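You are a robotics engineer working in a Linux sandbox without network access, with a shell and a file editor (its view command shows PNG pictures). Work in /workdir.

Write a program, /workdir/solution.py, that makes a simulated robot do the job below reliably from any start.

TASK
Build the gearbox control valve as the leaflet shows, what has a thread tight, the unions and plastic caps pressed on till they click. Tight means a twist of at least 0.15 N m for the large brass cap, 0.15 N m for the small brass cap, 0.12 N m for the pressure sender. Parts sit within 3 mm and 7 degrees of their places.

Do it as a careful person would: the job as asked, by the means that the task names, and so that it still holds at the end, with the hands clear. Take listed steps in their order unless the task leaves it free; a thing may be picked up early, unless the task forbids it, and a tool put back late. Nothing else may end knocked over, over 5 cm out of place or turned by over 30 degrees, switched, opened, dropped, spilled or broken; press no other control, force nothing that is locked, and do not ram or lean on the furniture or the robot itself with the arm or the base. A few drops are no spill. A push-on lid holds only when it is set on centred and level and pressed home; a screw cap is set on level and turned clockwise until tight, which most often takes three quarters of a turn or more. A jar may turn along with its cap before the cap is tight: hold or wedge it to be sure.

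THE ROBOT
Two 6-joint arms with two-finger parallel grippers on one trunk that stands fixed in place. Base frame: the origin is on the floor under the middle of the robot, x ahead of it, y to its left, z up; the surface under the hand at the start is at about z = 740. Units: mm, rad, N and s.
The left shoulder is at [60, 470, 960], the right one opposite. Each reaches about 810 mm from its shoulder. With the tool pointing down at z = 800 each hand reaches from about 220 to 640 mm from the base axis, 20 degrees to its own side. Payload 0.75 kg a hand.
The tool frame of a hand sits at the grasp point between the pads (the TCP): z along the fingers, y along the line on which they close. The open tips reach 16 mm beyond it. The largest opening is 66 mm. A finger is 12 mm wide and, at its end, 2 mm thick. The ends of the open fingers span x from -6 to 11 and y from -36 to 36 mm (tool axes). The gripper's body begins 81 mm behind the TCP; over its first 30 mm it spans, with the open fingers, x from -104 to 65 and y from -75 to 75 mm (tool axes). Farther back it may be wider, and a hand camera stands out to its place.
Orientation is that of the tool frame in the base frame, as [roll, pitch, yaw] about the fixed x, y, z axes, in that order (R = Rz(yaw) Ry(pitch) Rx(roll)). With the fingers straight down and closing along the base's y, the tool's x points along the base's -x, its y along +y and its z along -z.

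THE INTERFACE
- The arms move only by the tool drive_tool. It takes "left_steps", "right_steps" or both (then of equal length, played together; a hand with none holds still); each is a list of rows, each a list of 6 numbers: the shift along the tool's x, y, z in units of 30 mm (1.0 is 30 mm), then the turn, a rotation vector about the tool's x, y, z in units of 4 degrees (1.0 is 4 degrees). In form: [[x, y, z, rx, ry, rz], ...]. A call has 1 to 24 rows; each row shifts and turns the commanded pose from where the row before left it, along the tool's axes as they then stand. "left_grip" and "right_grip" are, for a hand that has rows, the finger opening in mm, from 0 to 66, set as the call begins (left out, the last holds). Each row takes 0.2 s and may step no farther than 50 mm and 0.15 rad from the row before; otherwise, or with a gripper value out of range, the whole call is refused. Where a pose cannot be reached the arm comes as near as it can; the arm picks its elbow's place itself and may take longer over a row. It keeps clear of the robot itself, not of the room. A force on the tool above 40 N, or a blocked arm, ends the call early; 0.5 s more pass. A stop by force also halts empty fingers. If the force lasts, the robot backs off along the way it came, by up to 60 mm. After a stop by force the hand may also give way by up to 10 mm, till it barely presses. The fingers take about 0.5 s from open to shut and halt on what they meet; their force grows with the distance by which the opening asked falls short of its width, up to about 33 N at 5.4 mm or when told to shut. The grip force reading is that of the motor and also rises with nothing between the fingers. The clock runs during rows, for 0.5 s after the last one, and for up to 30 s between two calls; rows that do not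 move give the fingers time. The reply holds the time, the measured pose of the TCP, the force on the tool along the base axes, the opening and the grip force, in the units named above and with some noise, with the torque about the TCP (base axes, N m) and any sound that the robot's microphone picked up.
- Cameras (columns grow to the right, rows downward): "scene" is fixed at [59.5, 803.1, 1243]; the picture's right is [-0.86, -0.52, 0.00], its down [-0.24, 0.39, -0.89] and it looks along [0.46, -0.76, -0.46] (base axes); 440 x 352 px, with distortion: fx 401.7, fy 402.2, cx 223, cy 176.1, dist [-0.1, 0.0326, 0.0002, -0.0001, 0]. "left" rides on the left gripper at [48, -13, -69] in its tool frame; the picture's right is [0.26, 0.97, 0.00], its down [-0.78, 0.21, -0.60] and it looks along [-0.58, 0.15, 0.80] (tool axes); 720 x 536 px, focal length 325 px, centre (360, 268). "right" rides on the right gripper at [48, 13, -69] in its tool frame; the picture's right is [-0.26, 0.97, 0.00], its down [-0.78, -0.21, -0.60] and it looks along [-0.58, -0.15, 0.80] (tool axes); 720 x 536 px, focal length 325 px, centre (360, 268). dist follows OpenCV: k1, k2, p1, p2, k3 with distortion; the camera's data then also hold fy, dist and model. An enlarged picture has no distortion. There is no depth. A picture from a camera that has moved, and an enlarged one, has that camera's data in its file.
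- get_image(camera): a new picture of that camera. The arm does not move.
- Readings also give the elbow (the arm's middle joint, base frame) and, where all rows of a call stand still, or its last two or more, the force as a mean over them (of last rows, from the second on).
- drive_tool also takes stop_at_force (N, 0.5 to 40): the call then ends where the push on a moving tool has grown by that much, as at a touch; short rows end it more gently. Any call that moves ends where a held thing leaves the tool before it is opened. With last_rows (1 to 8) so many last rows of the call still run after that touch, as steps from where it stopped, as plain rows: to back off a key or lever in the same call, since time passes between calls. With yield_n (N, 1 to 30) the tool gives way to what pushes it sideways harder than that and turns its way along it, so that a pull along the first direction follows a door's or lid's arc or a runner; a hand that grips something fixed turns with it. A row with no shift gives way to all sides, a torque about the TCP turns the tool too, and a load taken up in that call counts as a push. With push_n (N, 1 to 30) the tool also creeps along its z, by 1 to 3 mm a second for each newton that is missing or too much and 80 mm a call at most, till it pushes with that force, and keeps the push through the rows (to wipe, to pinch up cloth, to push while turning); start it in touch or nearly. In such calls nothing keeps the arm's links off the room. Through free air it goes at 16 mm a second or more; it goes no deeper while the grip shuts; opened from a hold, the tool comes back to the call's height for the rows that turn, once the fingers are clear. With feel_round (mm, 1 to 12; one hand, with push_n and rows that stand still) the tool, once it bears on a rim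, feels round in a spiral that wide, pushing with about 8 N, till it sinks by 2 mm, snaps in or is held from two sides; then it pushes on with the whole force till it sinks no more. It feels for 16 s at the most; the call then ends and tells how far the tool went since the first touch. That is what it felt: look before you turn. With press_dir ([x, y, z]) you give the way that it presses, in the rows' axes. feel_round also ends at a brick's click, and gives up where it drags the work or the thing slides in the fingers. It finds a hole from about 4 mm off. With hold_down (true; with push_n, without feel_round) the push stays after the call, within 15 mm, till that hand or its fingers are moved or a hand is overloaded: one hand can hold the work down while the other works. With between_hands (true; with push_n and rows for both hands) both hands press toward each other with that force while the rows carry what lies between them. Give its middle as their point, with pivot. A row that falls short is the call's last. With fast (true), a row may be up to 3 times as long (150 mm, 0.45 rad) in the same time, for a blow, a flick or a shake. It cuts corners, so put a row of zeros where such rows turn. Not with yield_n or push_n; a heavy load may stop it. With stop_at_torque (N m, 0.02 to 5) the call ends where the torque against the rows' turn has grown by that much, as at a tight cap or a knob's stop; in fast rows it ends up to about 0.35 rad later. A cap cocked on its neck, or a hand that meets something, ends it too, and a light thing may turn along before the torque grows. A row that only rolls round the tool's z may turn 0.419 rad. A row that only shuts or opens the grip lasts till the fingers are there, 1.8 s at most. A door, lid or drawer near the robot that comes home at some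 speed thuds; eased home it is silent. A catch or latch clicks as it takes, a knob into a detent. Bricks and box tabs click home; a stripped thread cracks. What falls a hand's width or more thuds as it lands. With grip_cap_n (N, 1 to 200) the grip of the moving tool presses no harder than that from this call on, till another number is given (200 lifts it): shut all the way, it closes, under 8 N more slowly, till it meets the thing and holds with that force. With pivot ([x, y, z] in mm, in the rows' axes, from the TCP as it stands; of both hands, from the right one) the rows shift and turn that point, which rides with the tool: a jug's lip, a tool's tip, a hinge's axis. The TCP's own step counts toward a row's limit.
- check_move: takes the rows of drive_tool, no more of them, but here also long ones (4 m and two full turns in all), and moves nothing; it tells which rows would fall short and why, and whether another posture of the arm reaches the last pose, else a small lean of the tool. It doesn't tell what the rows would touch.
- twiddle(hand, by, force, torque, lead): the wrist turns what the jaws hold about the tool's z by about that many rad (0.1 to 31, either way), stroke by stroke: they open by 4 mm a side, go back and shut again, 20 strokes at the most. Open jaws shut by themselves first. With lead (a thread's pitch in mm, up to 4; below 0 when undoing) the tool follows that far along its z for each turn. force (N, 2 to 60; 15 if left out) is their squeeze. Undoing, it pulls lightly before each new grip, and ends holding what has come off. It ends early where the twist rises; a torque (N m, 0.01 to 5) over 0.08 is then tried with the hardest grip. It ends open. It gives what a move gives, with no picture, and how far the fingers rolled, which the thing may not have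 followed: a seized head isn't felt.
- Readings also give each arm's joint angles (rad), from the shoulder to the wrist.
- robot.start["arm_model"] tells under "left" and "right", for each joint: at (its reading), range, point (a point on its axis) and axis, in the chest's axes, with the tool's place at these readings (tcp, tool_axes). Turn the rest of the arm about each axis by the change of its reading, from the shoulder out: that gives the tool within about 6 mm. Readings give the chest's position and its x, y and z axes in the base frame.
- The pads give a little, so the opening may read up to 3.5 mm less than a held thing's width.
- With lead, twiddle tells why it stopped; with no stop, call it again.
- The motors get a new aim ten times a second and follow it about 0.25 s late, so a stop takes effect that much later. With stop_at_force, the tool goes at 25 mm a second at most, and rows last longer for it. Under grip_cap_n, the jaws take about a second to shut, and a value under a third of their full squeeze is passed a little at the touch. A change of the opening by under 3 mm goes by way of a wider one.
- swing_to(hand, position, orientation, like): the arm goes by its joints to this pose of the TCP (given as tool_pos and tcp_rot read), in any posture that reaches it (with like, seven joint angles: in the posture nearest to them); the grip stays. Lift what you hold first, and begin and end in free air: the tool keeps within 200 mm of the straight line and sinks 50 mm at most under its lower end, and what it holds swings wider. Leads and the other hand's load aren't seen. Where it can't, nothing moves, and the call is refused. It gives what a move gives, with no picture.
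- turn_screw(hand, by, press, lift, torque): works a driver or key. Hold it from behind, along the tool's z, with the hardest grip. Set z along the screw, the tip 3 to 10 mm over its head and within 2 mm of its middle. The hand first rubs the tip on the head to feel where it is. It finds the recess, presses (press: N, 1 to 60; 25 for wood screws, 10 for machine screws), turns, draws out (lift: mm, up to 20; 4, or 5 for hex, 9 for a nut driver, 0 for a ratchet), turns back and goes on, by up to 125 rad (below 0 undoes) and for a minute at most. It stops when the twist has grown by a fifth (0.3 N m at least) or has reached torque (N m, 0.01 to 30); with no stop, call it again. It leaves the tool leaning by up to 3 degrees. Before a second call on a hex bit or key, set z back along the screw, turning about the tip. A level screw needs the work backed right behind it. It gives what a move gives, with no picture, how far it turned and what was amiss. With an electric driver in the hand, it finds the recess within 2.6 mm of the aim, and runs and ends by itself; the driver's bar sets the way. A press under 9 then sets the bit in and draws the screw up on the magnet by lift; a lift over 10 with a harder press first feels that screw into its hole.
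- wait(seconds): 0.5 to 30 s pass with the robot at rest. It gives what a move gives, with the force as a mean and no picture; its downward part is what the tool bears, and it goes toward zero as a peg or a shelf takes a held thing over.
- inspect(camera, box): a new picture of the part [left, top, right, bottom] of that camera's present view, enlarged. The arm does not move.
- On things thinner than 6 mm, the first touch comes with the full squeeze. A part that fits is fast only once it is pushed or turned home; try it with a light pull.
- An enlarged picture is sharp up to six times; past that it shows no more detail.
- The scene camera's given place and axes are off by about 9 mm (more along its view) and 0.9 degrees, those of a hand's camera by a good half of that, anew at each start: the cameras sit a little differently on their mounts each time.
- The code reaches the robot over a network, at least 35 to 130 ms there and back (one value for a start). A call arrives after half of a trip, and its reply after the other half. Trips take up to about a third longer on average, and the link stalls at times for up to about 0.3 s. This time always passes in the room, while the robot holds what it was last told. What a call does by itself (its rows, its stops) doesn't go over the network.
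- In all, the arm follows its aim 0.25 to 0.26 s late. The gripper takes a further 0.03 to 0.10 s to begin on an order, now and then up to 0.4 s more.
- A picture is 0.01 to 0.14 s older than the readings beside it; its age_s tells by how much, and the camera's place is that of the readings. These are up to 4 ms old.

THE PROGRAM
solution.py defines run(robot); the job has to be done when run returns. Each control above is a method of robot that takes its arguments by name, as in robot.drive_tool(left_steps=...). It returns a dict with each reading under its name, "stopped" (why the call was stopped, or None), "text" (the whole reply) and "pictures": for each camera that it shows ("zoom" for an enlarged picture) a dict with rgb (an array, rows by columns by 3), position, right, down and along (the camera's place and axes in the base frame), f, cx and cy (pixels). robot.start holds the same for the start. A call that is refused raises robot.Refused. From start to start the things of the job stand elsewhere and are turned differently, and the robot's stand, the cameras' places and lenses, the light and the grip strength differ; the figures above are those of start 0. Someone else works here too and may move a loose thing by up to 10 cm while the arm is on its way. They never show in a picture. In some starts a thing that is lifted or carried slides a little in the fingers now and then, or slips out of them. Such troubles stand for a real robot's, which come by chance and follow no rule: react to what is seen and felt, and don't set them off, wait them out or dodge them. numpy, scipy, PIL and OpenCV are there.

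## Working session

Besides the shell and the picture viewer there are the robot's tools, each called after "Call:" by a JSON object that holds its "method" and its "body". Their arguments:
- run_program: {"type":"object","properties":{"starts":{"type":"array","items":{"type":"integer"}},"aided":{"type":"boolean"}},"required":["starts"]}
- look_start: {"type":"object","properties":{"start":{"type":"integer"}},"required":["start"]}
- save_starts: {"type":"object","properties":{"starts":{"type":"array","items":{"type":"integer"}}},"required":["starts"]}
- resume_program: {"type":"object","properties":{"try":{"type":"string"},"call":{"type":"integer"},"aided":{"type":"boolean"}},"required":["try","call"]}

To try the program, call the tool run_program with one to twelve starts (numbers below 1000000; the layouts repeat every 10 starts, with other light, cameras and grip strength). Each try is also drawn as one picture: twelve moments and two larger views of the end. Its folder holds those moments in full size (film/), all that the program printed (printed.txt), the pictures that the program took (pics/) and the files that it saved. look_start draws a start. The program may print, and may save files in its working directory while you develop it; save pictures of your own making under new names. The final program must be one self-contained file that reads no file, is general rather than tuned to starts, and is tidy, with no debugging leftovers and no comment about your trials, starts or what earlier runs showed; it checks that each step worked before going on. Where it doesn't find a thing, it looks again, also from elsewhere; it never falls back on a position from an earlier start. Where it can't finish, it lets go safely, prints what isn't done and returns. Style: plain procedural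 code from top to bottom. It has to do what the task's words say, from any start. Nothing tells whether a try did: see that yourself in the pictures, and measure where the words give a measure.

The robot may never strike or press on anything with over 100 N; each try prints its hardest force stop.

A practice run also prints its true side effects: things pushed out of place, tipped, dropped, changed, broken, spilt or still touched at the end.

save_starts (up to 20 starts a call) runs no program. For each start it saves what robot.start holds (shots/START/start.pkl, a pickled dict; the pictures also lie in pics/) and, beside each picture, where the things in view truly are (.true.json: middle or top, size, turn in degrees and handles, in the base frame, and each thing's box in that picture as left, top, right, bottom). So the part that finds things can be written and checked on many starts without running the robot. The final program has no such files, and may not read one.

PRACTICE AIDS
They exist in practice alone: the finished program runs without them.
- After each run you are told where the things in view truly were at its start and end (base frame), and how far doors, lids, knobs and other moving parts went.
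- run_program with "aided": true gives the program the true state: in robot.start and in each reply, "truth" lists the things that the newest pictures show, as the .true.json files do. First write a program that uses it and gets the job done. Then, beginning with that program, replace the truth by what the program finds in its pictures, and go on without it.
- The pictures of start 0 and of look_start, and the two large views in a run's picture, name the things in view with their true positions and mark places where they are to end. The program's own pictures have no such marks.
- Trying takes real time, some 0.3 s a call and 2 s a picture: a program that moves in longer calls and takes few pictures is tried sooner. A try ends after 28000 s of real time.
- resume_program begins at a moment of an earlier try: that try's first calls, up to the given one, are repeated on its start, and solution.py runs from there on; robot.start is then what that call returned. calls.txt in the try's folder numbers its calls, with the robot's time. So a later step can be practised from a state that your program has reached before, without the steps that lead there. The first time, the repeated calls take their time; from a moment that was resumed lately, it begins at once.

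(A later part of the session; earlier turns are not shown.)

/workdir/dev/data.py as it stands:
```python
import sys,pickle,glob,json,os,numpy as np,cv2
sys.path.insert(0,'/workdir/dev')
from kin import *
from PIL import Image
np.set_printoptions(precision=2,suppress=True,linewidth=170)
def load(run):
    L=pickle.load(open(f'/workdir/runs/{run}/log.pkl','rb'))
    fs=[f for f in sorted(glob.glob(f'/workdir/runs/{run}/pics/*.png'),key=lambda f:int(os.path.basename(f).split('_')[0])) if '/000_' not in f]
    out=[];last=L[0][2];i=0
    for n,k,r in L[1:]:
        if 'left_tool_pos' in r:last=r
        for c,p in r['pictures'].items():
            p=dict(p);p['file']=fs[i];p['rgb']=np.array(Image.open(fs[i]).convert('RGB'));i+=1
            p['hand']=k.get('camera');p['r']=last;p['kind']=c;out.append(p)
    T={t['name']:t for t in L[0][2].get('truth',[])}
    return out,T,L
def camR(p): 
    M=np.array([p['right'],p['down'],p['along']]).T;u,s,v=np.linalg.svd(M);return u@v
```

```bash
cd /workdir && cat src/50_handle.py
```

```text
# ---------------------------------------------------------------- handling

PAD = np.array([2.5, 0.0, 11.0])
TIP_CORNERS = np.array([[8.55, 0.0, 16.0], [-1.6, 0.0, 16.0]])
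FINGER_EDGES = (((8.14, 1.9, 16), (21, 30, -48)), ((8.55, 0, 16), (20, 4, -40)), ((-1.6, 0, 16), (-30, 8, -64)))
FINGER_POINTS = np.vstack([np.linspace(tip, root, 9) for tip, root in FINGER_EDGES])
BODY_POINTS = np.array([(x, y, -81) for x in range(-104, 66, 13) for y in range(-72, 73, 12) if abs(x) < 30 or abs(y) < 40])
MOST_LEAN = 40
TABLE_SPOTS = [np.array([330.0, y, TABLE_Z]) for y in range(-40, -221, -30)]
SPARE_SPOTS = [np.array([320.0, y, TABLE_Z]) for y in range(-220, 181, 50)]


def by_flats(name):
    return name.endswith("brass cap")


def grip_pose(name, pose, R):
    """The tool's pose, turned as R, with the pads on a part."""
    return pose[0] + PARTS[name]["grip"][0] * pose[1][:, 2] - R @ PAD, R


def carrying_height(name):
    return max(CLEAR_Z, 850 + PARTS[name]["grip"][0])


def hand_points(name, tool):
    """Points on the gripper's body and on the fingers, opened for a part."""
    finger = FINGER_POINTS + [0, PARTS[name]["grip"][1] / 2 + 7, 0]
    return np.vstack([finger, finger * [1, -1, 1], BODY_POINTS]) @ tool[1].T + tool[0]


def crowding(name, tool):
    """Above 0 where the hand would run into the table, a board, the block or another part."""
    points = hand_points(name, tool)
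    heights = floor_heights(points, 3)
    for other, (foot, _) in other_parts(name):
        near = np.linalg.norm((points - foot)[:, :2], axis=1) < girth(other) + 4
        heights[near] = np.maximum(heights[near], foot[2] + part_height(other) + 2)
    return max((heights - points[:, 2]).max(), 0) / 20


def grip_strain(hand, name, foot, yaw, lean, sweep=0):
    """The awkwardness of holding a part at a place, above and beyond it, and of turning it either way by sweep."""
    beyond = arm_axes(hand, foot) @ [8, 0, 25]
    poses = [grip_pose(name, (foot + shift, np.eye(3)), leaning(yaw + turn, lean)) for shift, turn in ((beyond, 0), (0, -sweep), (0, 0), (0, sweep))]
    return max([0] + [awkwardness(hand, *pose) for pose in poses])


def flat_yaws(pose, near):
    """The three yaws nearest to a given one in which the fingers lie on the flats of a hexagon."""
    first = (yaw_of(pose[1]) - near + 30) % 60 - 30
    return near + np.array(sorted(first + np.array([-60, 0, 60]), key=abs))


def grip_yaws(hand, name, pose):
    """The yaws in which the fingers can close on an upright part, the easiest first."""
    if name == "lever":
        return yaw_of(pose[1]) + 90 + np.array([0, -10, 10, -20, 20, -30, 30])
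    if by_flats(name):
        return flat_yaws(pose, bearing(hand, pose[0]))
    return bearing(hand, pose[0]) + np.array([0, -10, 10, -20, 20, -30, 30, -45, 45, -60, 60, -80, 80])


def plan_grip(hand, name, source, target, sweep=0):
    """How a hand can take a part and bring it to a target pose: the strain, the least lean, the yaws at both ends."""
    plans = []
    for lean in range(8, MOST_LEAN + 1, 2):
        takings = [(grip_strain(hand, name, source[0], yaw, lean) + crowding(name, grip_pose(name, source, leaning(yaw, lean))), yaw)
                   for yaw in grip_yaws(hand, name, source)]
        if name == "lever":
            turn = yaw_of(source[1].T @ target[1])
            plans += [(strain + grip_strain(hand, name, target[0], yaw + turn, lean), lean, yaw, yaw + turn) for strain, yaw in takings]
        else:
            yaws = bearing(hand, target[0]) + np.array([0, -10, 10, -20, 20, -30, 30])
            settings = [(grip_strain(hand, name, target[0], yaw, lean, sweep), yaw) for yaw in yaws]
            taking, setting = (min(choices, key=lambda choice: choice[0]) for choices in (takings, settings))
            plans.append((taking[0] + setting[0], lean, taking[1], setting[1]))
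        if min(plan[0] for plan in plans) == 0:
            break
    return min(plans, key=lambda plan: plan[:2])


def holds(hand, name, over_corners=False):
    width = PARTS[name]["grip"][1]
    return width - 4.5 < ARM[hand]["width"] < width * (1.16 if over_corners else 1) + 1.8


def find_in_hand(view, name):
    """Finds the part between the fingers, also if it has slid or tipped there. Returns its pose in the tool's frame."""
    hand = view["hand"]
    held, camera = ARM[hand]["held"], camera_mount(hand)
    tilt = 1e-4 if name == "ball" else 0.01
    shots = [(view, camera, lambda eye: part_edges(name, eye))]
    best = fit_edges(shots, held, [1, 1, 1, tilt, tilt, 0.05], (5, 3, 2))
    slides = np.mgrid[-8:8.1:0.8, 0:1, -6:14.1:0.8].reshape(3, -1).T
    guesses = []
    for tip in np.radians([0] if name == "ball" else np.arange(-24, 25, 4)):
        pose = PAD + rot_y(tip) @ (held[0] - PAD), rot_y(tip) @ held[1]
        scores = edge_scores(view, relative(camera, pose), part_edges(name, relative(pose, camera)[0]), slides @ pose[1])
        guesses.append((scores.max(), (pose[0] + slides[scores.argmax()], pose[1])))
    fits = [fit_edges(shots, pose, [1, 1, 1, 3 * tilt, 3 * tilt, 0.05], (5, 3, 2)) for _, pose in sorted(guesses, key=lambda guess: -guess[0])[:3]]
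    slid = max(fits, key=lambda fit: fit[2])
    say('  in hand', dd(held, best[0]), round(best[1], 2), best[2], 'slid', dd(held, slid[0]), round(slid[1], 2), slid[2]) #DEV
    if slid[2] > 1.15 * best[2] + 5:
        best = slid
    if not holds(hand, name) or best[1] < 0.25:
        raise Trouble(f"the {name} is not seen between the fingers")
    ARM[hand]["held"] = best[0]
    return best[0]


def clear_of_floor(name, tool, floor):
    return raised(tool, max(floor + 1.5 - hand_points(name, tool)[:, 2].min(), 0))


def take(robot, hand, name, pose, floor, R, height=None):
    """Grips a part that rests about at a pose, sunk into a floor of that height or on it, and draws it clear, or up by a height."""
    make_room_for(robot, hand)
    width = PARTS[name]["grip"][1]
    travel(robot, hand, raised(grip_pose(name, pose, R), 35), CLEAR_Z, grip=width + (14 if lies(pose) and not by_flats(name) else 18), rest=2)
    LOST[name] = pose[0]
    far = look(robot, hand)
    seen, share = locate(far, name, pose, floor)
    say('  seen', dd(pose, seen), round(share, 2), truth(robot, name)) #DEV
    if share < 0.4:
        raise Trouble(f"the {name} is not where it was")
    if by_flats(name) or name == "lever" or lies(pose):
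        R = rot_z(rot_vector(seen[1] @ pose[1].T)[2]) @ R
    grip = clear_of_floor(name, grip_pose(name, seen, R), floor)
    move(robot, hand, raised(grip, 18), step=9)
    move(robot, hand, raised(grip, 8), step=5)
    first = seen #DEV
    seen, share = fit_resting([far, look(robot, hand)], name, seen, floor, (5, 3, 2), 1.5)[:2]
    say('  seen twice', dd(first, seen), round(share, 2)) #DEV
    grip = clear_of_floor(name, grip_pose(name, seen, R), floor)
    lower(robot, hand, PAD, grip[0] + R @ PAD, beyond=-0.8)
    hold_still(robot, hand, 4, grip=0)
    state(robot, hand, '  shut', grip) #DEV
    if not holds(hand, name, by_flats(name) and lies(pose)):
        raise Trouble(f"the fingers did not close well on the {name}")
    p, R = relative(true_pose(hand), seen)
    pinched = (p + PARTS[name]["grip"][0] * R[:, 2]) * [1, 0, 1]
    R = rot(np.cross(R[:, 2], R[:, 2] * [1, 0, 1])) @ R
    ARM[hand]["held"] = pinched - PARTS[name]["grip"][0] * R[:, 2], R
    if not lift(robot, hand, ARM[hand]["held"][0], hidden_below(pose, floor) + 4 if height is None else height):
        let_go(robot, hand, name)
        raise Trouble(f"the {name} does not come up")
    del LOST[name]


def holding_pose(held, foot, yaw):
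    """The tool's pose that brings the held part upright with its foot at a place."""
    axis = held[1][:, 2]
    R = leaning(yaw, np.degrees(np.arctan2(-axis[0], -axis[2])))
    R = rot(np.cross(R @ axis, UP)) @ R
    return foot - R @ held[0], R


def let_go(robot, hand, name):
    bear(robot, hand, ARM[hand]["held"][0], true_pose(hand), 0)
    hold_still(robot, hand, 3, grip=max(ARM[hand]["width"], PARTS[name]["grip"][1]) + 12)
    ARM[hand]["held"] = None


def set_down(robot, hand, name, foot, yaw, check=True):
    """Sets the held part on the table, if wanted after a look at how it sits in the fingers."""
    travel(robot, hand, holding_pose(ARM[hand]["held"], foot + 22 * UP, yaw), carrying_height(name), rest=2)
    held = find_in_hand(look(robot, hand), name) if check else ARM[hand]["held"]
    say('  carried', truth(robot, name)) #DEV
    move(robot, hand, holding_pose(held, foot + 8 * UP, yaw), step=7)
    lower(robot, hand, held[0], foot - 8 * UP)
    p, R = compose(true_pose(hand), held)
    say('  stood', p - foot, ARM[hand]['force']) #DEV
    PLACES[name] = (np.r_[p[:2], TABLE_Z], rot_z(np.radians(yaw_of(R)))), TABLE_Z
    let_go(robot, hand, name)
    move(robot, hand, raised(true_pose(hand), 24), step=6)


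def tool_strain(hand, name, tool):
    return max(awkwardness(hand, *tool), awkwardness(hand, *raised(tool, 35)), 0) + crowding(name, tool)


def free_spots(hand, name):
    """All ways to set the held part on the table as (strain, foot, yaw), the easiest first."""
    ways = [(tool_strain(hand, name, holding_pose(ARM[hand]["held"], foot, bearing(hand, foot) + turn))
             + abs(turn) / 2000 + abs(foot[1] + 50) / 10000, foot, bearing(hand, foot) + turn)
            for foot in SPARE_SPOTS for turn in range(-150, 151, 15)]
    return sorted(ways, key=lambda way: way[0])


def lying_grips(name, pose, floor, slanted):
    """All ways to grip a lying part across its axis as (strain, hand, tool's turn), the easiest first.
    Slanted, the fingers point so far toward its foot that the wrist can bring it upright."""
    axis = pose[1][:, 2]
    heading = np.degrees(np.arctan2(axis[1], axis[0]))
    turns = [(180, 55), (0, -35)] if slanted else [(turn, lean) for turn in (0, 180) for lean in (0, 15, 30)]
    ways = []
    for turn, lean in turns:
        for roll in (0, -8, 8, -16, 16):
            R = rot(np.radians(roll) * axis) @ leaning(heading + turn, lean)
            tool = clear_of_floor(name, grip_pose(name, pose, R), floor)
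            ways += [(tool_strain(hand, name, tool) + abs(roll) / 100, hand, R) for hand in HANDS]
    return sorted(ways, key=lambda way: way[0])


def stand_up(robot, name):
    """Stands a lying part upright on the table or, where the hand has no room for that, lays it so that it has."""
    pose, floor = PLACES[name]
    slanted, plain = lying_grips(name, pose, floor, True)[0], lying_grips(name, pose, floor, False)[0]
    at_once = slanted[0] < plain[0] + 0.05
    _, hand, R = slanted if at_once else plain
    say('  lying grip', at_once, hand, round(slanted[0], 2), round(plain[0], 2), R[:, 2]) #DEV
    take(robot, hand, name, pose, floor, R)
    ways = free_spots(hand, name)
    if not at_once:
        held, tool = ARM[hand]["held"], clear_of_floor(name, grip_pose(name, pose, R), floor)
        underside = ARM[hand]["held"] = relative(tool, (np.r_[(tool[0] + R @ PAD)[:2], floor], np.eye(3)))
        ways = [(strain + lying_grips(name, compose(holding_pose(underside, foot, yaw), held), TABLE_Z, True)[0][0], foot, yaw)
                for strain, foot, yaw in free_spots(hand, name)[:100]]
    strain, foot, yaw = min(ways, key=lambda way: way[0])
    say('  to spot', round(strain, 2), foot, round(yaw - bearing(hand, foot))) #DEV
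    set_down(robot, hand, name, foot, yaw, check=False)
    LOST[name] = foot


def bring_near(robot, name, target, sweep):
    """Stands a part on the table where the left hand can take it with the lean that its port calls for."""
    source, floor = whereabouts(name)
    hand, plans = "right" if source[0][1] < 0 else "left", []
    for foot in TABLE_SPOTS:
        spot = foot, rot_z(np.radians(bearing("left", foot) - 90 * (name == "lever")))
        first, second = plan_grip(hand, name, source, spot), plan_grip("left", name, spot, target, sweep)
        plans.append((first[0] + second[0], second[1] + first[1] / 10, first, spot))
    _, _, (_, lean, taking, setting), spot = min(plans, key=lambda plan: plan[:2])
    if by_flats(name):
        setting = flat_yaws(spot, setting)[0]
    say('  first plan', hand, spot[0], lean, round(taking), round(setting)) #DEV
    take(robot, hand, name, source, floor, leaning(taking, lean))
    set_down(robot, hand, name, spot[0], setting)


def fetch(robot, name, sweep):
    """Gets a part into the left hand, the only one that reaches all ports. Returns the yaw in which to mount it."""
    for _ in range(5):
        if name in LOST:
            search(robot, name)
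        if not lies(whereabouts(name)[0]):
            break
        stand_up(robot, name)
    else:
        raise Trouble(f"the {name} does not stay upright")
    target = mount_pose(name, max(MOUNTS[name][2], -10))
    source, floor = whereabouts(name)
    if source[0][1] < 0 and floor == TABLE_Z + BOARD_HEIGHT or plan_grip("left", name, source, target, sweep)[0] > 0.15:
        bring_near(robot, name, target, sweep)
        source, floor = whereabouts(name)
    strain, lean, taking, setting = plan_grip("left", name, source, target, sweep)
    say('  left plan', round(strain, 2), lean, round(taking), round(setting), sweep) #DEV
    take(robot, "left", name, source, floor, leaning(taking, lean))
    return setting


def free_hand(robot, hand, name):
    """After a mishap, sets down what the hand still holds or notes where it lost it, and parks the hand."""
    arm = ARM[hand]
    if arm["held"] is not None:
        hold_still(robot, hand, 3)
        if arm["width"] > 3 and lift(robot, hand, arm["held"][0], 10):
            try:
                set_down(robot, hand, name, *free_spots(hand, name)[0][1:])
            except Trouble:
                set_down(robot, hand, name, *free_spots(hand, name)[0][1:], check=False)
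        LOST[name], arm["held"] = place_of(hand, PAD), None
    hold_still(robot, hand, 3, grip=arm["width"] + 12)
    park(robot, hand)
```

```bash
cd /workdir && cat src/60_mount.py src/90_run.py; cat dev/devlib.py; cat dev/e13.py; cat dev/mock.py
```

```text
# ---------------------------------------------------------------- mounting

THREAD_TURN, THREAD_PITCH = 1440, 1.5  # degrees from the start of a thread to its seat; mm
APPROACH_SLOPE = 0.7  # coming down toward the shoulder, all joints keep sliding one way and the arm is at its most exact
TRIAL_OFFSETS = ((0, 0), (0, 0), (1.1, 0), (-1.1, 0), (0, -1.2), (0, 1.2), (2.2, 0), (1.1, -1.8), (1.1, 1.8))


def sweep_of(name):
    """How far the hand turns either way in a screwing stroke, in degrees. Only a round head may do with less than 30."""
    if MOUNTS[name][3] != "screw":
        return 0
    foot = mount_pose(name)[0]
    return 30 if by_flats(name) or grip_strain("left", name, foot, bearing("left", foot), MOST_LEAN - 4, 30) == 0 else 18


def way_in(name, held):
    """How far the fingers take a part into its port. They stay clear of the rim, and leave a catch to the fingertips."""
    _, meets, end, how = MOUNTS[name]
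    clear = rim_height(name) + 3 - ((TIP_CORNERS - held[0]) @ held[1][:, 2]).min()
    return {"drop": meets - max(end, clear), "screw": 6 if by_flats(name) else 4, "click": 6.5, "set": meets - end + 1}[how]


def slide_in(robot, aim, yaw, way):
    """Presses the held part lightly into its port, giving way where the chamfer pushes it aside. Returns how deep it went."""
    held = ARM["left"]["held"]
    goal = aim - (way if way <= 6.5 else 4) * UP
    for _ in range(4):
        left = sink(robot, "left", held[0], holding_pose(held, goal, yaw), 4)
        foot = place_of("left", held[0])
        depth, aside = aim[2] - foot[2], (foot - goal)[:2]
        say('    sunk', arm_axes('left', aim).T @ (foot - aim), 'way', round(way, 1), np.degrees(compose(true_pose('left'), held)[1][:2, 2])) #DEV
        if depth > way - 1.5:
            break
        if left < 0.7:
            goal = np.r_[foot[:2], aim[2] - way]
        elif depth > 0.5 and np.linalg.norm(aside) > 0.5:
            goal[:2] += 1.3 * aside
        else:
            break
    return depth


def turning(centre, start, angles):
    """The path that turns the left tool clockwise from a start pose about the upright axis through centre."""
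    return [joints_for("left", centre + R @ (start[0] - centre), R @ start[1]) for R in (rot_z(-np.radians(angle)) for angle in angles)]


def twist(robot, centre, start, angles, force=0.0, **options):
    """Turns a gripped part, and goes on where a jolt of the thread has ended the move. Returns the twist felt."""
    for _ in range(3):
        reply = follow(robot, "left", turning(centre, start, angles), press=(start[1].T @ (centre - start[0]), force), rest=0, **options)
        if not reply["stopped"]:
            return ARM["left"]["torque"][2]
        done = yaw_of(start[1] @ true_pose("left")[1].T)
        angles = [angle for angle in angles[:-1] if angle > done] + [angles[-1]]
    raise Trouble(f"the hand was stopped while screwing: {reply['stopped']}")


def thread_takes(robot, name):
    """Gives the seated part a first turn and tries it with a light pull."""
    foot = ARM["left"]["held"][0]
    twist(robot, place_of("left", foot), true_pose("left"), np.linspace(0, sweep_of(name), 6)[1:], 3)
    seat = place_of("left", foot)
    for pull in (2.5, 4.5, 6.5):
        bear(robot, "left", foot, true_pose("left"), -pull)
        say('  pull', (place_of('left', foot) - seat).round(1), round(seat[2] - FIXTURES['block'][2], 1), ARM['left']['force'][2]) #DEV
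        if place_of("left", foot)[2] > seat[2] + 2.5:
            return False
        if ARM["left"]["force"][2] < -9:
            break
    return True


def enter(robot, name, yaw):
    """Brings the held part into its port or over its stem, trying round it till it goes.
    Returns the place where the part met the port, and the tool's yaw."""
    _, meets, _, how = MOUNTS[name]
    first = meets + (10 if by_flats(name) else 0)  # a brass cap first has to pass over its spring
    axes = arm_axes("left", mount_pose(name)[0])
    slant = axes @ [APPROACH_SLOPE, 0, 1]
    for attempt, (out, across) in enumerate(TRIAL_OFFSETS):
        above = holding_pose(ARM["left"]["held"], mount_pose(name, first)[0] + 16 * slant, yaw)
        travel(robot, "left", above, 0 if attempt else carrying_height(name), rest=2)
        view = look(robot, "left")
        held = find_in_hand(view, name)
        say('  carried', truth(robot, name), 'stretch', round(stretch('left', *above))) #DEV
        block = find_block(view, [(name, compose(true_pose("left"), held))])
        mouth, way = mount_pose(name, meets, block)[0], way_in(name, held)
        if name == "lever":
            yaw += yaw_of(held[1].T @ holding_pose(held, mouth, yaw)[1].T @ block[1])
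        aim = mouth + axes @ [out + 0.4, across, first - meets]
        move(robot, "left", holding_pose(held, aim + 8 * slant, yaw), step=5)
        lower(robot, "left", held[0], aim, APPROACH_SLOPE, beyond=0.5)
        at = axes.T @ (place_of("left", held[0]) - mouth) #DEV
        depth = slide_in(robot, mouth + axes @ [out, across, 0], yaw, way)
        say('  enter', attempt, 'from', at, 'to', axes.T @ (place_of("left", held[0]) - mouth), round(way, 1)) #DEV
        if (depth > way - 3.5 and thread_takes(robot, name)) if how == "screw" else depth > (way - 3 if how == "set" else min(way - 1.5, 8)):
            return mouth, yaw
        if not lift(robot, "left", held[0], first - meets + max(depth, 0) + 3):
            return mouth, yaw
    raise Trouble(f"the {name} does not go in")


def shut_and_turn(robot, name, centre, angle):
    """Shuts the fingers evenly on the part and turns it by an angle. Returns the pose it began in and the twist felt."""
    p, R = true_pose("left")
    start = p + R[:, 1] * (R[:, 1] @ (centre - p)), R
    felt = twist(robot, centre, start, np.r_[0, 0, np.linspace(0, angle, int(angle / 7.6) + 2)], grip=0)
    if not holds("left", name, True):
        raise Trouble(f"the {name} is not at its port")
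    return start, felt


def is_tight(twists, hard):
    """Whether the twists felt in small steps show the hard stop at the seat, or stay high for longer than the way to it."""
    return twists[-1] > hard or len(twists) >= 8 and min(twists[-8:]) > hard / 2


def screw_in(robot, name, mouth, yaw):
    """Turns the part in stroke by stroke. A brass cap goes on in small steps till it is tight. The sender is turned by its
    round head till the fingers slip on it, and then tightened by its hexagon."""
    held, sweep, width = ARM["left"]["held"], sweep_of(name), PARTS[name]["grip"][1]
    centre = np.r_[mouth[:2], place_of("left", held[0])[2]]
    ARM["left"]["held"] = None
    careful_from, loose, firm = THREAD_TURN + (-60 if by_flats(name) else 200), [], []
    for turned in range(sweep, THREAD_TURN + (300 if by_flats(name) else 60), 2 * sweep):
        back = np.r_[[2 * sweep] * 2, np.linspace(2 * sweep, 0, sweep // 4 + 2)]
        follow(robot, "left", turning(centre, holding_pose(held, centre, yaw + sweep), back), rest=0, grip=width + 12)
        at = arm_axes('left', centre).T @ (place_of('left', held[0]) - centre) #DEV
        quick = np.clip(careful_from - turned, 0, 2 * sweep)
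        start, felt = shut_and_turn(robot, name, centre, quick)
        trace('stroke', turned, 'Tz', felt, 'at start', at, 'end', arm_axes('left', centre).T @ (place_of('left', held[0]) - centre), ARM['left']['width'], ARM['left']['force']) #DEV
        if by_flats(name) and loose and felt - np.median(loose) > 0.25:
            careful_from = turned
        elif quick:
            loose.append(felt)
        for angle in np.arange(quick + 4, 2 * sweep + 1, 4):
            firm.append(twist(robot, centre, start, [angle]) - np.median(loose))
            if turned + angle > THREAD_TURN - 25 and is_tight(firm, 0.36):
                say('  tight at', turned + angle, 'loose', np.median(loose), np.array(firm)) #DEV
                return open_fingers(robot, name)
        centre[2] -= THREAD_PITCH * 2 * sweep / 360 * (turned < THREAD_TURN)
    say('  strokes done', np.median(loose), np.array(loose[-5:]), np.array(firm)) #DEV
    if by_flats(name):
        raise Trouble(f"the {name} does not get tight")
    tighten_hexagon(robot, name, np.median(loose))


def open_fingers(robot, name):
    ARM["left"]["held"] = PAD, np.eye(3)
    let_go(robot, "left", name)


def look_down_on(robot, name):
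    """Backs away from a part that was let go. Returns a picture of it and the block's pose in that."""
    move(robot, "left", raised(true_pose("left"), 28), step=7, rest=2)
    view = look(robot, "left")
    return view, find_block(view, [(name, mount_pose(name))] if stands_out(name) else [])


def hexagon_pose(view, name, block):
    """A mounted part's pose, turned as the picture shows its hexagon."""
    foot, low = mount_pose(name, block=block)[0], PARTS[name]["hexagon"][1] - 0.5
    fits = [fit_edges(part_shots([view], name, low), (foot + 0.7 * UP, rot_z(angle)), [0.5, 0.5, 0.7, 0.003, 0.003, 0.1], (4, 3, 2))
            for angle in np.radians(np.arange(0, 60, 6))]
    say('  hexagon', [(round(yaw_of(f[0][1])), f[2]) for f in fits]) #DEV
    return foot, max(fits, key=lambda fit: fit[2])[0][1]


def tighten_hexagon(robot, name, loose):
    """Grips the sender's hexagon with the fingertips just above the block, and turns it in small steps till it is tight."""
    firm = []
    for _ in range(8):
        open_fingers(robot, name)
        view, block = look_down_on(robot, name)
        pose = hexagon_pose(view, name, block)
        centre = np.r_[pose[0][:2], block[0][2]]
        grips = [clear_of_floor(name, (centre - R @ PAD, R), centre[2] + 1.5)
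                 for lean in range(8, MOST_LEAN + 7, 2) for R in (leaning(yaw, lean) for yaw in flat_yaws(pose, bearing("left", centre)))]
        grip = min(grips, key=lambda tool: max(awkwardness("left", *tool) - 0.15, 0))
        travel(robot, "left", raised(grip, 30), grip=PARTS[name]["hexagon"][0] + 8)
        move(robot, "left", raised(grip, 9), step=6)
        lower(robot, "left", PAD, grip[0] + grip[1] @ PAD, beyond=-0.3)
        state(robot, 'left', '  low', grip) #DEV
        start, _ = shut_and_turn(robot, name, centre, 0)
        for angle in range(3, 25, 3):
            firm.append(twist(robot, centre, start, [angle]) - loose)
            if is_tight(firm, 0.3):
                say('  hex tight', angle, ARM['left']['width'], np.array(firm), round(yaw_of(grip[1]) % 60), round(stretch('left', *grip)), truth(robot, name)) #DEV
                return open_fingers(robot, name)
    say('  not tight', np.array(firm)) #DEV
    raise Trouble(f"the {name} does not get tight")


def height_above_seat(view, name, block):
    """How far a part stands above its place. One that ends deep in its bore counts as there if it doesn't show above the rim."""
    pose, sunk = mount_pose(name, block=block), rim_height(name) - MOUNTS[name][2]
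    shifts = np.outer(np.arange(-2 if stands_out(name) else sunk + 5 - part_height(name), 60, 0.5), UP)
    scores = shift_scores(view, name, pose, sunk + 0.5 if stands_out(name) else part_height(name) - 8, shifts)
    say('  seat', shifts[scores.argmax()][2], scores.max().round(2), 'at end', scores[:12].max().round(2)) #DEV
    if not stands_out(name):
        return shifts[scores.argmax(), 2] if scores.max() > 0.45 else 0.0
    if scores.max() < 0.2:
        raise Trouble(f"the {name} is not seen at its port")
    return shifts[(scores * np.where(shifts[:, 2] < 4, 1.3, 1)).argmax(), 2]


def press_top(robot, name, block, height, force):
    """Presses on a part that stands by a height above its place with the shut fingertips, till it clicks or that force is reached."""
    top, R = mount_pose(name, MOUNTS[name][2] + part_height(name) + height + 1, block)[0], true_pose("left")[1]
    tip = TIP_CORNERS[0] - [1, 0, 0]
    move(robot, "left", (top + 18 * UP - R @ tip, R), step=9, grip=0)
    move(robot, "left", (top + 10 * UP - R @ tip, R), step=4)
    lower(robot, "left", tip, top, beyond=-2.5)
    aim = np.r_[(place_of("left", tip)[:2] + top[:2]) / 2, max(top[2] - height - 7, block[0][2] + rim_height(name) + 2)]
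    sink(robot, "left", tip, (aim - R @ tip, R), force)
    say('  pressed', arm_axes('left', top).T @ (place_of('left', tip) - top), ARM['left']['force'], clicks(), SOUNDS[-2:]) #DEV
    lift(robot, "left", tip, 4)


def click_home(robot, name, block, height):
    """Presses a part on till all catches so far hold. One that has sprung only takes again after it has been lifted a little."""
    wanted = sum(MOUNTS[other][3] == "click" for other in MOUNTED + [name])
    R = true_pose("left")[1]
    for force in (12, 14, 16, 18, 20, 20, 20, 20, 20):
        if clicks() >= wanted:
            return
        heard = len(SOUNDS)
        press_top(robot, name, block, height, force)
        height = 1.0
        if clicks() < wanted and (SOUNDS[-1].endswith("pop") if len(SOUNDS) > heard else force > 12):
            pose = mount_pose(name, block=block)
            take(robot, "left", name, pose, max(pose[0][2], block[0][2]), R, height=2.5)
            let_go(robot, "left", name)
            view, block = look_down_on(robot, name)
            height = height_above_seat(view, name, block)
    if clicks() < wanted:
        raise Trouble(f"the {name} does not click")


def fasten(robot, name, mouth, yaw):
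    """Lets go of a part that has entered its port, screws or presses it home, and checks that it sits where it should."""
    how = MOUNTS[name][3]
    LOST[name] = mouth
    if how == "screw":
        screw_in(robot, name, mouth, yaw)
    else:
        let_go(robot, "left", name)
    for attempt in range(3):
        view, block = look_down_on(robot, name)
        height = height_above_seat(view, name, block)
        if how == "click" and attempt == 0:
            click_home(robot, name, block, height)
        elif height < 4:
            del LOST[name]
            return
        else:
            press_top(robot, name, block, height, 4)
    raise Trouble(f"the {name} does not go home")


def mount(robot, name):
    """Mounts a part, and starts anew with it after a mishap."""
    for _ in range(6):
        try:
            if "block" in LOST:
                search_block(robot)
            fasten(robot, name, *enter(robot, name, fetch(robot, name, sweep_of(name))))
            MOUNTED.append(name)
            return
        except Trouble as trouble:
            print(f"Mishap: {trouble}.")
            say('TROUBLE', trouble, truth(robot, name), [ARM[h]['width'] for h in HANDS]) #DEV
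            for hand in HANDS:
                free_hand(robot, hand, name)
    raise Trouble(f"the {name} could not be mounted")


def run(robot):
    begin_arms(robot.start)
    try:
        survey(robot)
        for name in MOUNTS:
            mount(robot, name)
        print("The valve is built.")
    except Trouble as trouble:
        print(f"Gave up: {trouble}. Not mounted: {', '.join(name for name in MOUNTS if name not in MOUNTED)}.")
    for hand in HANDS:
        try:
            hold_still(robot, hand, 3, grip=ARM[hand]["width"] + 12)
            park(robot, hand)
        except Trouble as trouble:
            print(f"The {hand} hand could not be parked: {trouble}.")


# ---- development only
import copy, pickle, time as _time, os
np.set_printoptions(precision=2, suppress=True, linewidth=200)
_LOG = open("dev.txt", "w")
_TRACE = open("trace.txt", "w")
def trace(*a):
    print('   ', *a, file=_TRACE, flush=True)
def say(*a):
    print(*a, file=_LOG, flush=True); print(*a, file=_TRACE, flush=True)
KNOWN = ('time', 'tool_pos', 'tcp_rot', 'wrist_force', 'mean force', 'wrist_torque', '_width', 'grasp_force', 'joint angles', '_elbow', 'chest', 'allow a turn', 'stops so far')
class Log:
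    def __init__(s, robot):
        s.r = robot; s.log = [('start', {}, s.strip(robot.start))]; s.start = robot.start; s.Refused = robot.Refused; s.last = robot.start; s.truth = {}; s.n = 0; s.anchor = {}; s.part = ''
        s.tr(robot.start)
    def tr(s, r):
        for t in [t for t in r.get('truth', []) if 'sock' not in t['name']]:
            o = s.anchor.get(t['name'])
            if o is None or t['name'] == TN.get(s.part, s.part): s.anchor[t['name']] = t
            elif np.linalg.norm(np.subtract(o['centre'], t['centre'])) > 2.5 or abs(o.get('tilt', 0) - t.get('tilt', 0)) > 3:
                say('MOVED call', s.n, t['name'], o['centre'], o.get('yaw'), o.get('tilt'), '->', t['centre'], t.get('yaw'), t.get('tilt')); s.anchor[t['name']] = t
            s.truth[t['name']] = t
    def strip(s, r):
        d = dict(r); d['pictures'] = {k: {a: b for a, b in v.items() if a != 'rgb'} for k, v in r.get('pictures', {}).items()}; return d
    def __getattr__(s, n):
        def f(**k):
            r = getattr(s.r, n)(**k); s.n += 1
            d = s.strip(r); d['_arm'] = {h: {a: copy.deepcopy(ARM[h][a]) for a in ('errors', 'command', 'heading', 'q')} for h in ARM}
            s.log.append((n, k, d)); s.tr(r)
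            if 'left_tool_pos' in r:
                s.last = r
                x = [l for l in r['text'].split('\n') if l.strip() and not any(k in l for k in KNOWN)]
                if x: say('   call', s.n, n, x)
            return r
        return f
    def save(s): pickle.dump(s.log, open('log.pkl', 'wb'))
STATE = ('ARM', 'FIXTURES', 'SIGHTINGS', 'PLACES', 'MOUNTED', 'SOUNDS')
def checkpoint(robot, name):
    say('CHECKPOINT', name, 'call', robot.n, 'time', robot.last['time'])
    pickle.dump({k: globals()[k] for k in STATE if k in globals()}, open(f'ck_{name}.pkl', 'wb'))
def restore(path):
    for k, v in pickle.load(open(path, 'rb')).items():
        if k not in globals(): continue
        g = globals()[k]; g.clear(); (g.extend if isinstance(g, list) else g.update)(v)
def run(robot):
    robot = Log(robot)
    try: main(robot)
    except Exception:
        import traceback; say(traceback.format_exc()); print('EXCEPTION, see dev.txt')
    finally: robot.save()
TN = {'piston': 'bronze piston', 'ball': 'steel ball', 'strainer': 'oil strainer', 'inlet union': 'brass inlet union', 'outlet union': 'steel outlet union', 'spool': 'selector spool', 'lever': 'red selector lever', 'black cap': 'black lever cap'}
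def truth(robot, name):
    t = robot.truth.get(TN.get(name, name))
    if not t: return None
    b = robot.truth['valve block']; c = rot_z(np.radians(b['yaw'])).T @ (np.array(t['centre']) - b['centre'])
    return f"truth {name} c {t['centre']} inblock {c[:2].round(1)} z {t.get('foot_top_z')} yaw {t.get('yaw')} tilt {t.get('tilt')}"
def dd(a, b):
    d = difference(a, b); return np.r_[d[:3], np.degrees(d[3:])]
def state(robot, hand, tag='', ref=None):
    r = robot.last; p, R = true_pose(hand)
    say(tag, 't', r['time'], 'p', p if ref is None else p - ref[0], '' if ref is None else np.degrees(rot_vector(R @ ref[1].T)), 'F', r.get(hand + '_mean force', r[hand + '_wrist_force']), 'T', r[hand + '_wrist_torque'], 'w', r[hand + '_width'], r[hand + '_grasp_force'], r['stopped'] or '')
def snap(view, pose, edges, fname, k=2):
    from PIL import Image
    im = cv2.resize((255 * (view['rgb'] / 255)**.7).astype('u1'), None, fx=k, fy=k, interpolation=cv2.INTER_CUBIC)
    for u in outline(view, pose, edges)[1]: cv2.circle(im, tuple(((u + .5) * k * 16 - 8).astype(int).tolist()), 14, (255, 0, 255), -1, cv2.LINE_AA, 4)
    Image.fromarray(im[::-1, ::-1]).save(fname)
def zoom_at(robot, hand, point, size=170):
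    """enlarged picture round a tool-frame point"""
    v = {'f': robot.start['pictures'][hand]['f'] if hand in robot.start['pictures'] else 325, 'centre': np.array([360, 268])}
    u = project(v, relative(camera_mount(hand), (np.zeros(3), np.eye(3))), point[None])[0][0]
    x, y = int(np.clip(u[0], size * .67, 720 - size * .67)), int(np.clip(u[1], size / 2, 536 - size / 2))
    return robot.inspect(camera=hand, box=[int(x - size * .67), int(y - size / 2), int(x + size * .67), int(y + size / 2)])
def lags(hand):
    return ((ARM[hand]['q'] - inverse(hand, *ARM[hand]['command'])) * 1000).round(0)
import traceback
def main(robot):
    begin_arms(robot.start); survey(robot); checkpoint(robot, 'survey')
    for name in MOUNTS:
        robot.part = name
        for attempt in range(2):
            say('==', name, robot.n, robot.last['time'], 'cpu', round(_time.process_time()), 'wall', round(_time.time() - T0))
            try:
                mount(robot, name); break
            except Trouble as e:
                robot.get_image(camera='scene'); look(robot, 'left'); look(robot, 'right')
                say('TROUBLE', e, truth(robot, name), [ARM[h]['width'] for h in HANDS])
                try:
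                    if name in MOUNTED:
                        hold_still(robot, 'left', 3, grip=50); break
                    for h in HANDS:
                        if ARM[h]['held'] is not None and holds(h, name):
                            stand_on_table(robot, h, name, TABLE_SPOTS[0], bearing(h, TABLE_SPOTS[0]))
                        ARM[h]['held'] = None
                        travel(robot, h, PARK[h], CLEAR_Z)
                    robot.get_image(camera='scene')
                    t = robot.truth[TN.get(name, name)]; say('  now', truth(robot, name))
                    for h in HANDS:
                        c = np.array(t['centre'], float)
                        if (c[1] > 0) == (h == 'left'):
                            for yaw, lean, dist in ((0, 20, 220), (25, 10, 150)):
                                travel(robot, h, viewing_pose(h, c, yaw, lean, dist), CLEAR_Z, rest=2); look(robot, h)
                            travel(robot, h, PARK[h], CLEAR_Z)
                    if t['tilt'] > 10: break
                    z = t['foot_top_z'][0]
                    if abs(z - 740) < 2 or PARTS[name]['slot'][0] == 'left board':
                        p = np.r_[t['centre'][:2], z]; R = rot_z(np.radians(t['yaw']))
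                        if name == 'lever': p = p + R @ [0, 28, 0]
                        PLACES[name] = (p, R), 740 if abs(z - 740) < 2 else 758
                    else:
                        b = FIXTURES['right board']; b[3] = np.radians(t['yaw']); b[:2] += np.array(t['centre'][:2]) - slot_pose(name)[0][:2]
                except Trouble as e:
                    say('TROUBLE again', e); break
        robot.get_image(camera='scene'); say('  done', truth(robot, name))
        checkpoint(robot, name.replace(' ', '_'))
    travel(robot, 'left', PARK['left'], CLEAR_Z)
    say('END', MOUNTED, clicks(), SOUNDS, robot.last['time'], 'cpu', round(_time.process_time()), 'wall', round(_time.time() - T0))
T0 = _time.time()
# smoke test: kinematic mock robot, vision replaced by expectations.  usage: mock.py <run with ck_survey> 
import sys,os,glob,pickle,random; sys.path.insert(0,'/workdir/dev')
import numpy as np
os.makedirs('/tmp/mock',exist_ok=True); os.chdir('/tmp/mock')
exec(''.join(open(f).read() for f in sorted(glob.glob('/workdir/src/[1-8]*.py')))+open('/workdir/dev/devlib.py').read())
run_='/workdir/runs/'+sys.argv[1]
L=pickle.load(open(run_+'/log.pkl','rb')); restore(run_+'/ck_survey.pkl')
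class Mock:
    class Refused(Exception): pass
    def __init__(s):
        s.cmd={h:ARM[h]['command'] for h in HANDS}; s.w={h:66. for h in HANDS}; s.t=0; s.part='piston'; s.start=L[0][2]; s.nrows=0
    def reply(s,heard=None):
        r={'time':round(s.t,1),'stopped':None,'text':'','pictures':{},'heard':heard}
        for h in HANDS:
            qc=inverse(h,*s.cmd[h]); q=qc+joint_lag(qc,ARM[h]['heading']); p,R=forward(h,q)
            q7=np.insert(q*JOINT_SIGN[h],2,0)
            r.update({h+'_joint angles':q7.round(3),h+'_tool_pos':p,h+'_tcp_rot':Rotation.from_matrix(R).as_euler('xyz'),h+'_width':max(s.w[h],PARTS[s.part]['grip'][1]-1.5),h+'_wrist_force':[0,0,0],h+'_wrist_torque':[0,0,0.05+0.4*(random.random()<0.01)],h+'_grasp_force':0})
        return r
    def drive_tool(s,**k):
        for h in HANDS:
            rows=k.get(h+'_steps')
            if rows is None: continue
            assert 1<=len(rows)<=24
            p,R=s.cmd[h]
            for row in rows:
                assert np.linalg.norm(row[:3])*30<=50 and np.radians(np.linalg.norm(row[3:])*4)<=0.15,row
                p=p+R@np.array(row[:3])*30; R=R@rot(np.radians(np.array(row[3:])*4))
            s.cmd[h]=p,R; s.t+=0.2*len(rows)+0.55; s.w[h]=k.get(h+'_grip',s.w[h])
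        import inspect
        fs=[f.function for f in inspect.stack(0)]
        return s.reply('snap' if 'press_top' in fs and 'sink' in fs and random.random()<0.3 else None)
    def get_image(s,camera):
        s.t+=0.1
        return {'pictures':{camera:{'rgb':np.zeros((536,720,3),'u1'),'f':325,'cx':360,'cy':268}},'text':''}
def fit_edges(shots,pose,doubt,reaches,expected=None):
    for view,camera,model in shots: model(relative(pose,camera)[0])
    return (expected or pose),0.9,100,np.eye(6)
def thread_takes(robot,name,mouth,real=thread_takes): real(robot,name,mouth); return True
m=Mock(); robot=Log(m)
if __name__=='__main__':
    for name in MOUNTS:
        m.part=name; say('==',name)
        try: mount(robot,name)
        except Trouble as e: print(name,'TROUBLE',e)
        print(name,round(m.t),robot.n,end='; ')
```

```bash
cd /workdir; cat dev/pic.py dev/off.py dev/t7.py dev/sec.sh; ls runs
```

```text
# helpers: pictures of a run with call index, and truth
import sys; sys.path.insert(0,'/workdir/dev')
from off import *
import os
def pictures(run):
    L=pickle.load(open(f'/workdir/runs/{run}/log.pkl','rb'))
    fs=[f for f in sorted(glob.glob(f'/workdir/runs/{run}/pics/*.png'),key=lambda f:int(os.path.basename(f).split('_')[0])) if '/000_' not in f]
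    out=[];last=L[0][2];i=0;T={}
    for c,(n,k,r) in enumerate(L):
        for t in r.get('truth',[]): T[t['name']]=t
        if c==0: continue
        if 'left_tool_pos' in r:last=r
        for cam,p in r['pictures'].items():
            p=dict(p);p['file']=fs[i] if i<len(fs) else None;i+=1
            p.update(hand=k.get('camera'),r=last,kind=cam,call=c,truth=dict(T));out.append(p)
    return out,L
def get(p):
    p['rgb']=np.array(Image.open(p['file']).convert('RGB'))
    return view_of(p) if p['hand'] in HANDS else p
def sections(run):
    import re
    return [(m.group(1),int(m.group(2))) for m in re.finditer(r'^== ([a-z ]+) (\d+) ',open(f'/workdir/runs/{run}/dev.txt').read(),re.M)]
def span(run,name):
    S=sections(run)+[('end',10**6)]; k=[i for i,s in enumerate(S) if s[0]==name]
    return S[k[0]][1],S[k[-1]+1][1]
def ck_before(run,name):
    names=['survey']+list(MOUNTS); restore(f'/workdir/runs/{run}/ck_{names[names.index(name)-1].replace(" ","_")}.pkl')
# offline harness: exec the sources
import glob,sys,pickle,numpy as np
from PIL import Image
exec(''.join(open(f).read() for f in sorted(glob.glob('/workdir/src/[1-8]*.py'))))
from data import load
np.set_printoptions(precision=2,suppress=True,linewidth=170)
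def view_of(p,mask=True):
    note_readings(p['r']);v=make_view(p['hand'],p)
    if mask:v['hidden']=finger_mask(v)
    return v
def overlay(v,pose,edges,k=2,mask=False,crop=None,gamma=1):
    im=cv2.resize((255*(v['rgb']/255)**gamma).astype('u1'),None,fx=k,fy=k,interpolation=cv2.INTER_CUBIC)
    if mask:
        cs=cv2.findContours(cv2.resize(v['hidden'].astype('u1'),None,fx=k,fy=k),cv2.RETR_LIST,cv2.CHAIN_APPROX_NONE)[0];cv2.drawContours(im,cs,-1,(0,255,255),1)
    px=outline(v,pose,edges)[1]
    for u in px:cv2.circle(im,tuple(((u+.5)*k*16-8).astype(int).tolist()),16,(255,0,255),-1,cv2.LINE_AA,4)
    if crop:
        c=((px.min(0)+px.max(0))/2*k if len(px) else np.array([360,268])*k).astype(int)
        im=cv2.copyMakeBorder(im,crop,crop,crop,crop,cv2.BORDER_CONSTANT)[c[1]+crop//2:c[1]+crop//2+crop,c[0]+crop//2:c[0]+crop//2+crop].copy()
    return im
def grid(ims,cols,f='/workdir/m.png',sc=1):
    ims=list(ims)+[0*ims[0]]*(-len(ims)%cols)
    im=np.vstack([np.hstack(ims[i:i+cols]) for i in range(0,len(ims),cols)])
    Image.fromarray(cv2.resize(im,None,fx=sc,fy=sc,interpolation=cv2.INTER_AREA)).save(f)
say=print
def trace(*a): pass
def dd(a, b):
    d = difference(a, b); return np.r_[d[:3], np.degrees(d[3:])]
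def restore(path):
    for k, v in pickle.load(open(path, 'rb')).items():
        g = globals()[k]; g.clear(); (g.extend if isinstance(g, list) else g.update)(v)
from pic import *
import off,re,time
log=[]
off.say=lambda *a:log.append(a)
ims=[]
for name in sys.argv[1:]:
  print('==',name)
  for run in [os.path.basename(f) for f in sorted(glob.glob('/workdir/runs/022_*'))]:
    P,L=pictures(run); a,b=span(run,name); ck_before(run,name)
    l=[p for p in P if a<p['call']<=b and p['kind']=='left']
    if len(l)<3: continue
    p=l[2]; v=get(p); tool=true_pose('left')
    if not holds('left',name): continue
    R=tool[1].T@rot_z(np.radians(yaw_of(tool[1])+180)); 
    if name=='lever': R=tool[1].T@fixture_pose('block')[1]
    if name=='pressure sender': R=tool[1].T@rot_z(np.radians(p['truth']['pressure sender']['yaw']))
    ARM['left']['held']=(PAD-R[:,2]*PARTS[name]['grip'][0],R)
    try: held=find_in_hand(v,name); held=find_in_hand(v,name)
    except Trouble as x: print(run,x); continue
    hid=[(name,compose(tool,held))]; b0=FIXTURES['block'].copy(); M=list(MOUNTED)
    t=time.time()
    try: B=find_block(v,hid)
    except Trouble as x: B=fixture_pose('block')
    new=log[-1]; t=time.time()-t
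    FIXTURES['block']=b0.copy(); shots=block_shots(v,hid)
    old=fit_edges(shots[-1:],fixture_pose('block'),[1,1,1,.005,.005,.01],(5,3,2))
    A=arm_axes('left',B[0])
    print(run[-2:],new[1].round(1),*new[2:],'old',old[2],'port diff',(A.T@(mount_pose(name,MOUNTS[name][1],B)[0]-mount_pose(name,MOUNTS[name][1],old[0])[0])).round(1),'t %.1f'%t)
    if run[-1] in '15':
        im=(255*(v['rgb']/255)**.7).astype('u1').copy()
        for f,c,m in shots:
            for u in outline(f,relative(c,B),m(relative(B,c)[0]))[1]: cv2.circle(im,tuple((u*16).astype(int).tolist()),16,(255,0,255),-1,cv2.LINE_AA,4)
        ims.append(im[::-1,::-1])
grid(ims,2)
#!/bin/bash
# sec.sh run "part" [file] [maxlines]
awk -v p="== $2" 'index($0,"==")==1{on=(index($0,p)==1)} on' /workdir/runs/$1/${3:-dev.txt} | sed -E 's/truth [a-z ]* c /T /; s/; the commanded pose is now the measured one//; s/ +/ /g; s/\.0([],])/\1/g' | grep -v CHECKPOINT | cut -c1-${W:-170} | head -${4:-30}
002_start0
003_start0
004_start0
005_start0
006_start0
006_start4
006_start6
007_start0
007_start4
007_start6
008_start0
008_start2
008_start7
009_start0
010_start0
011_start0
011_start8
012_start0
013_start8
014_start8
015_start8
016_start8
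017_start8
018_start8
019_start8
020_start0
020_start4
020_start5
020_start8
021_start10
021_start11
021_start12
021_start13
021_start14
021_start15
021_start16
021_start17
021_start18
021_start19
022_start20
022_start21
022_start22
022_start23
022_start24
022_start25
022_start26
022_start27
022_start28
022_start29
```

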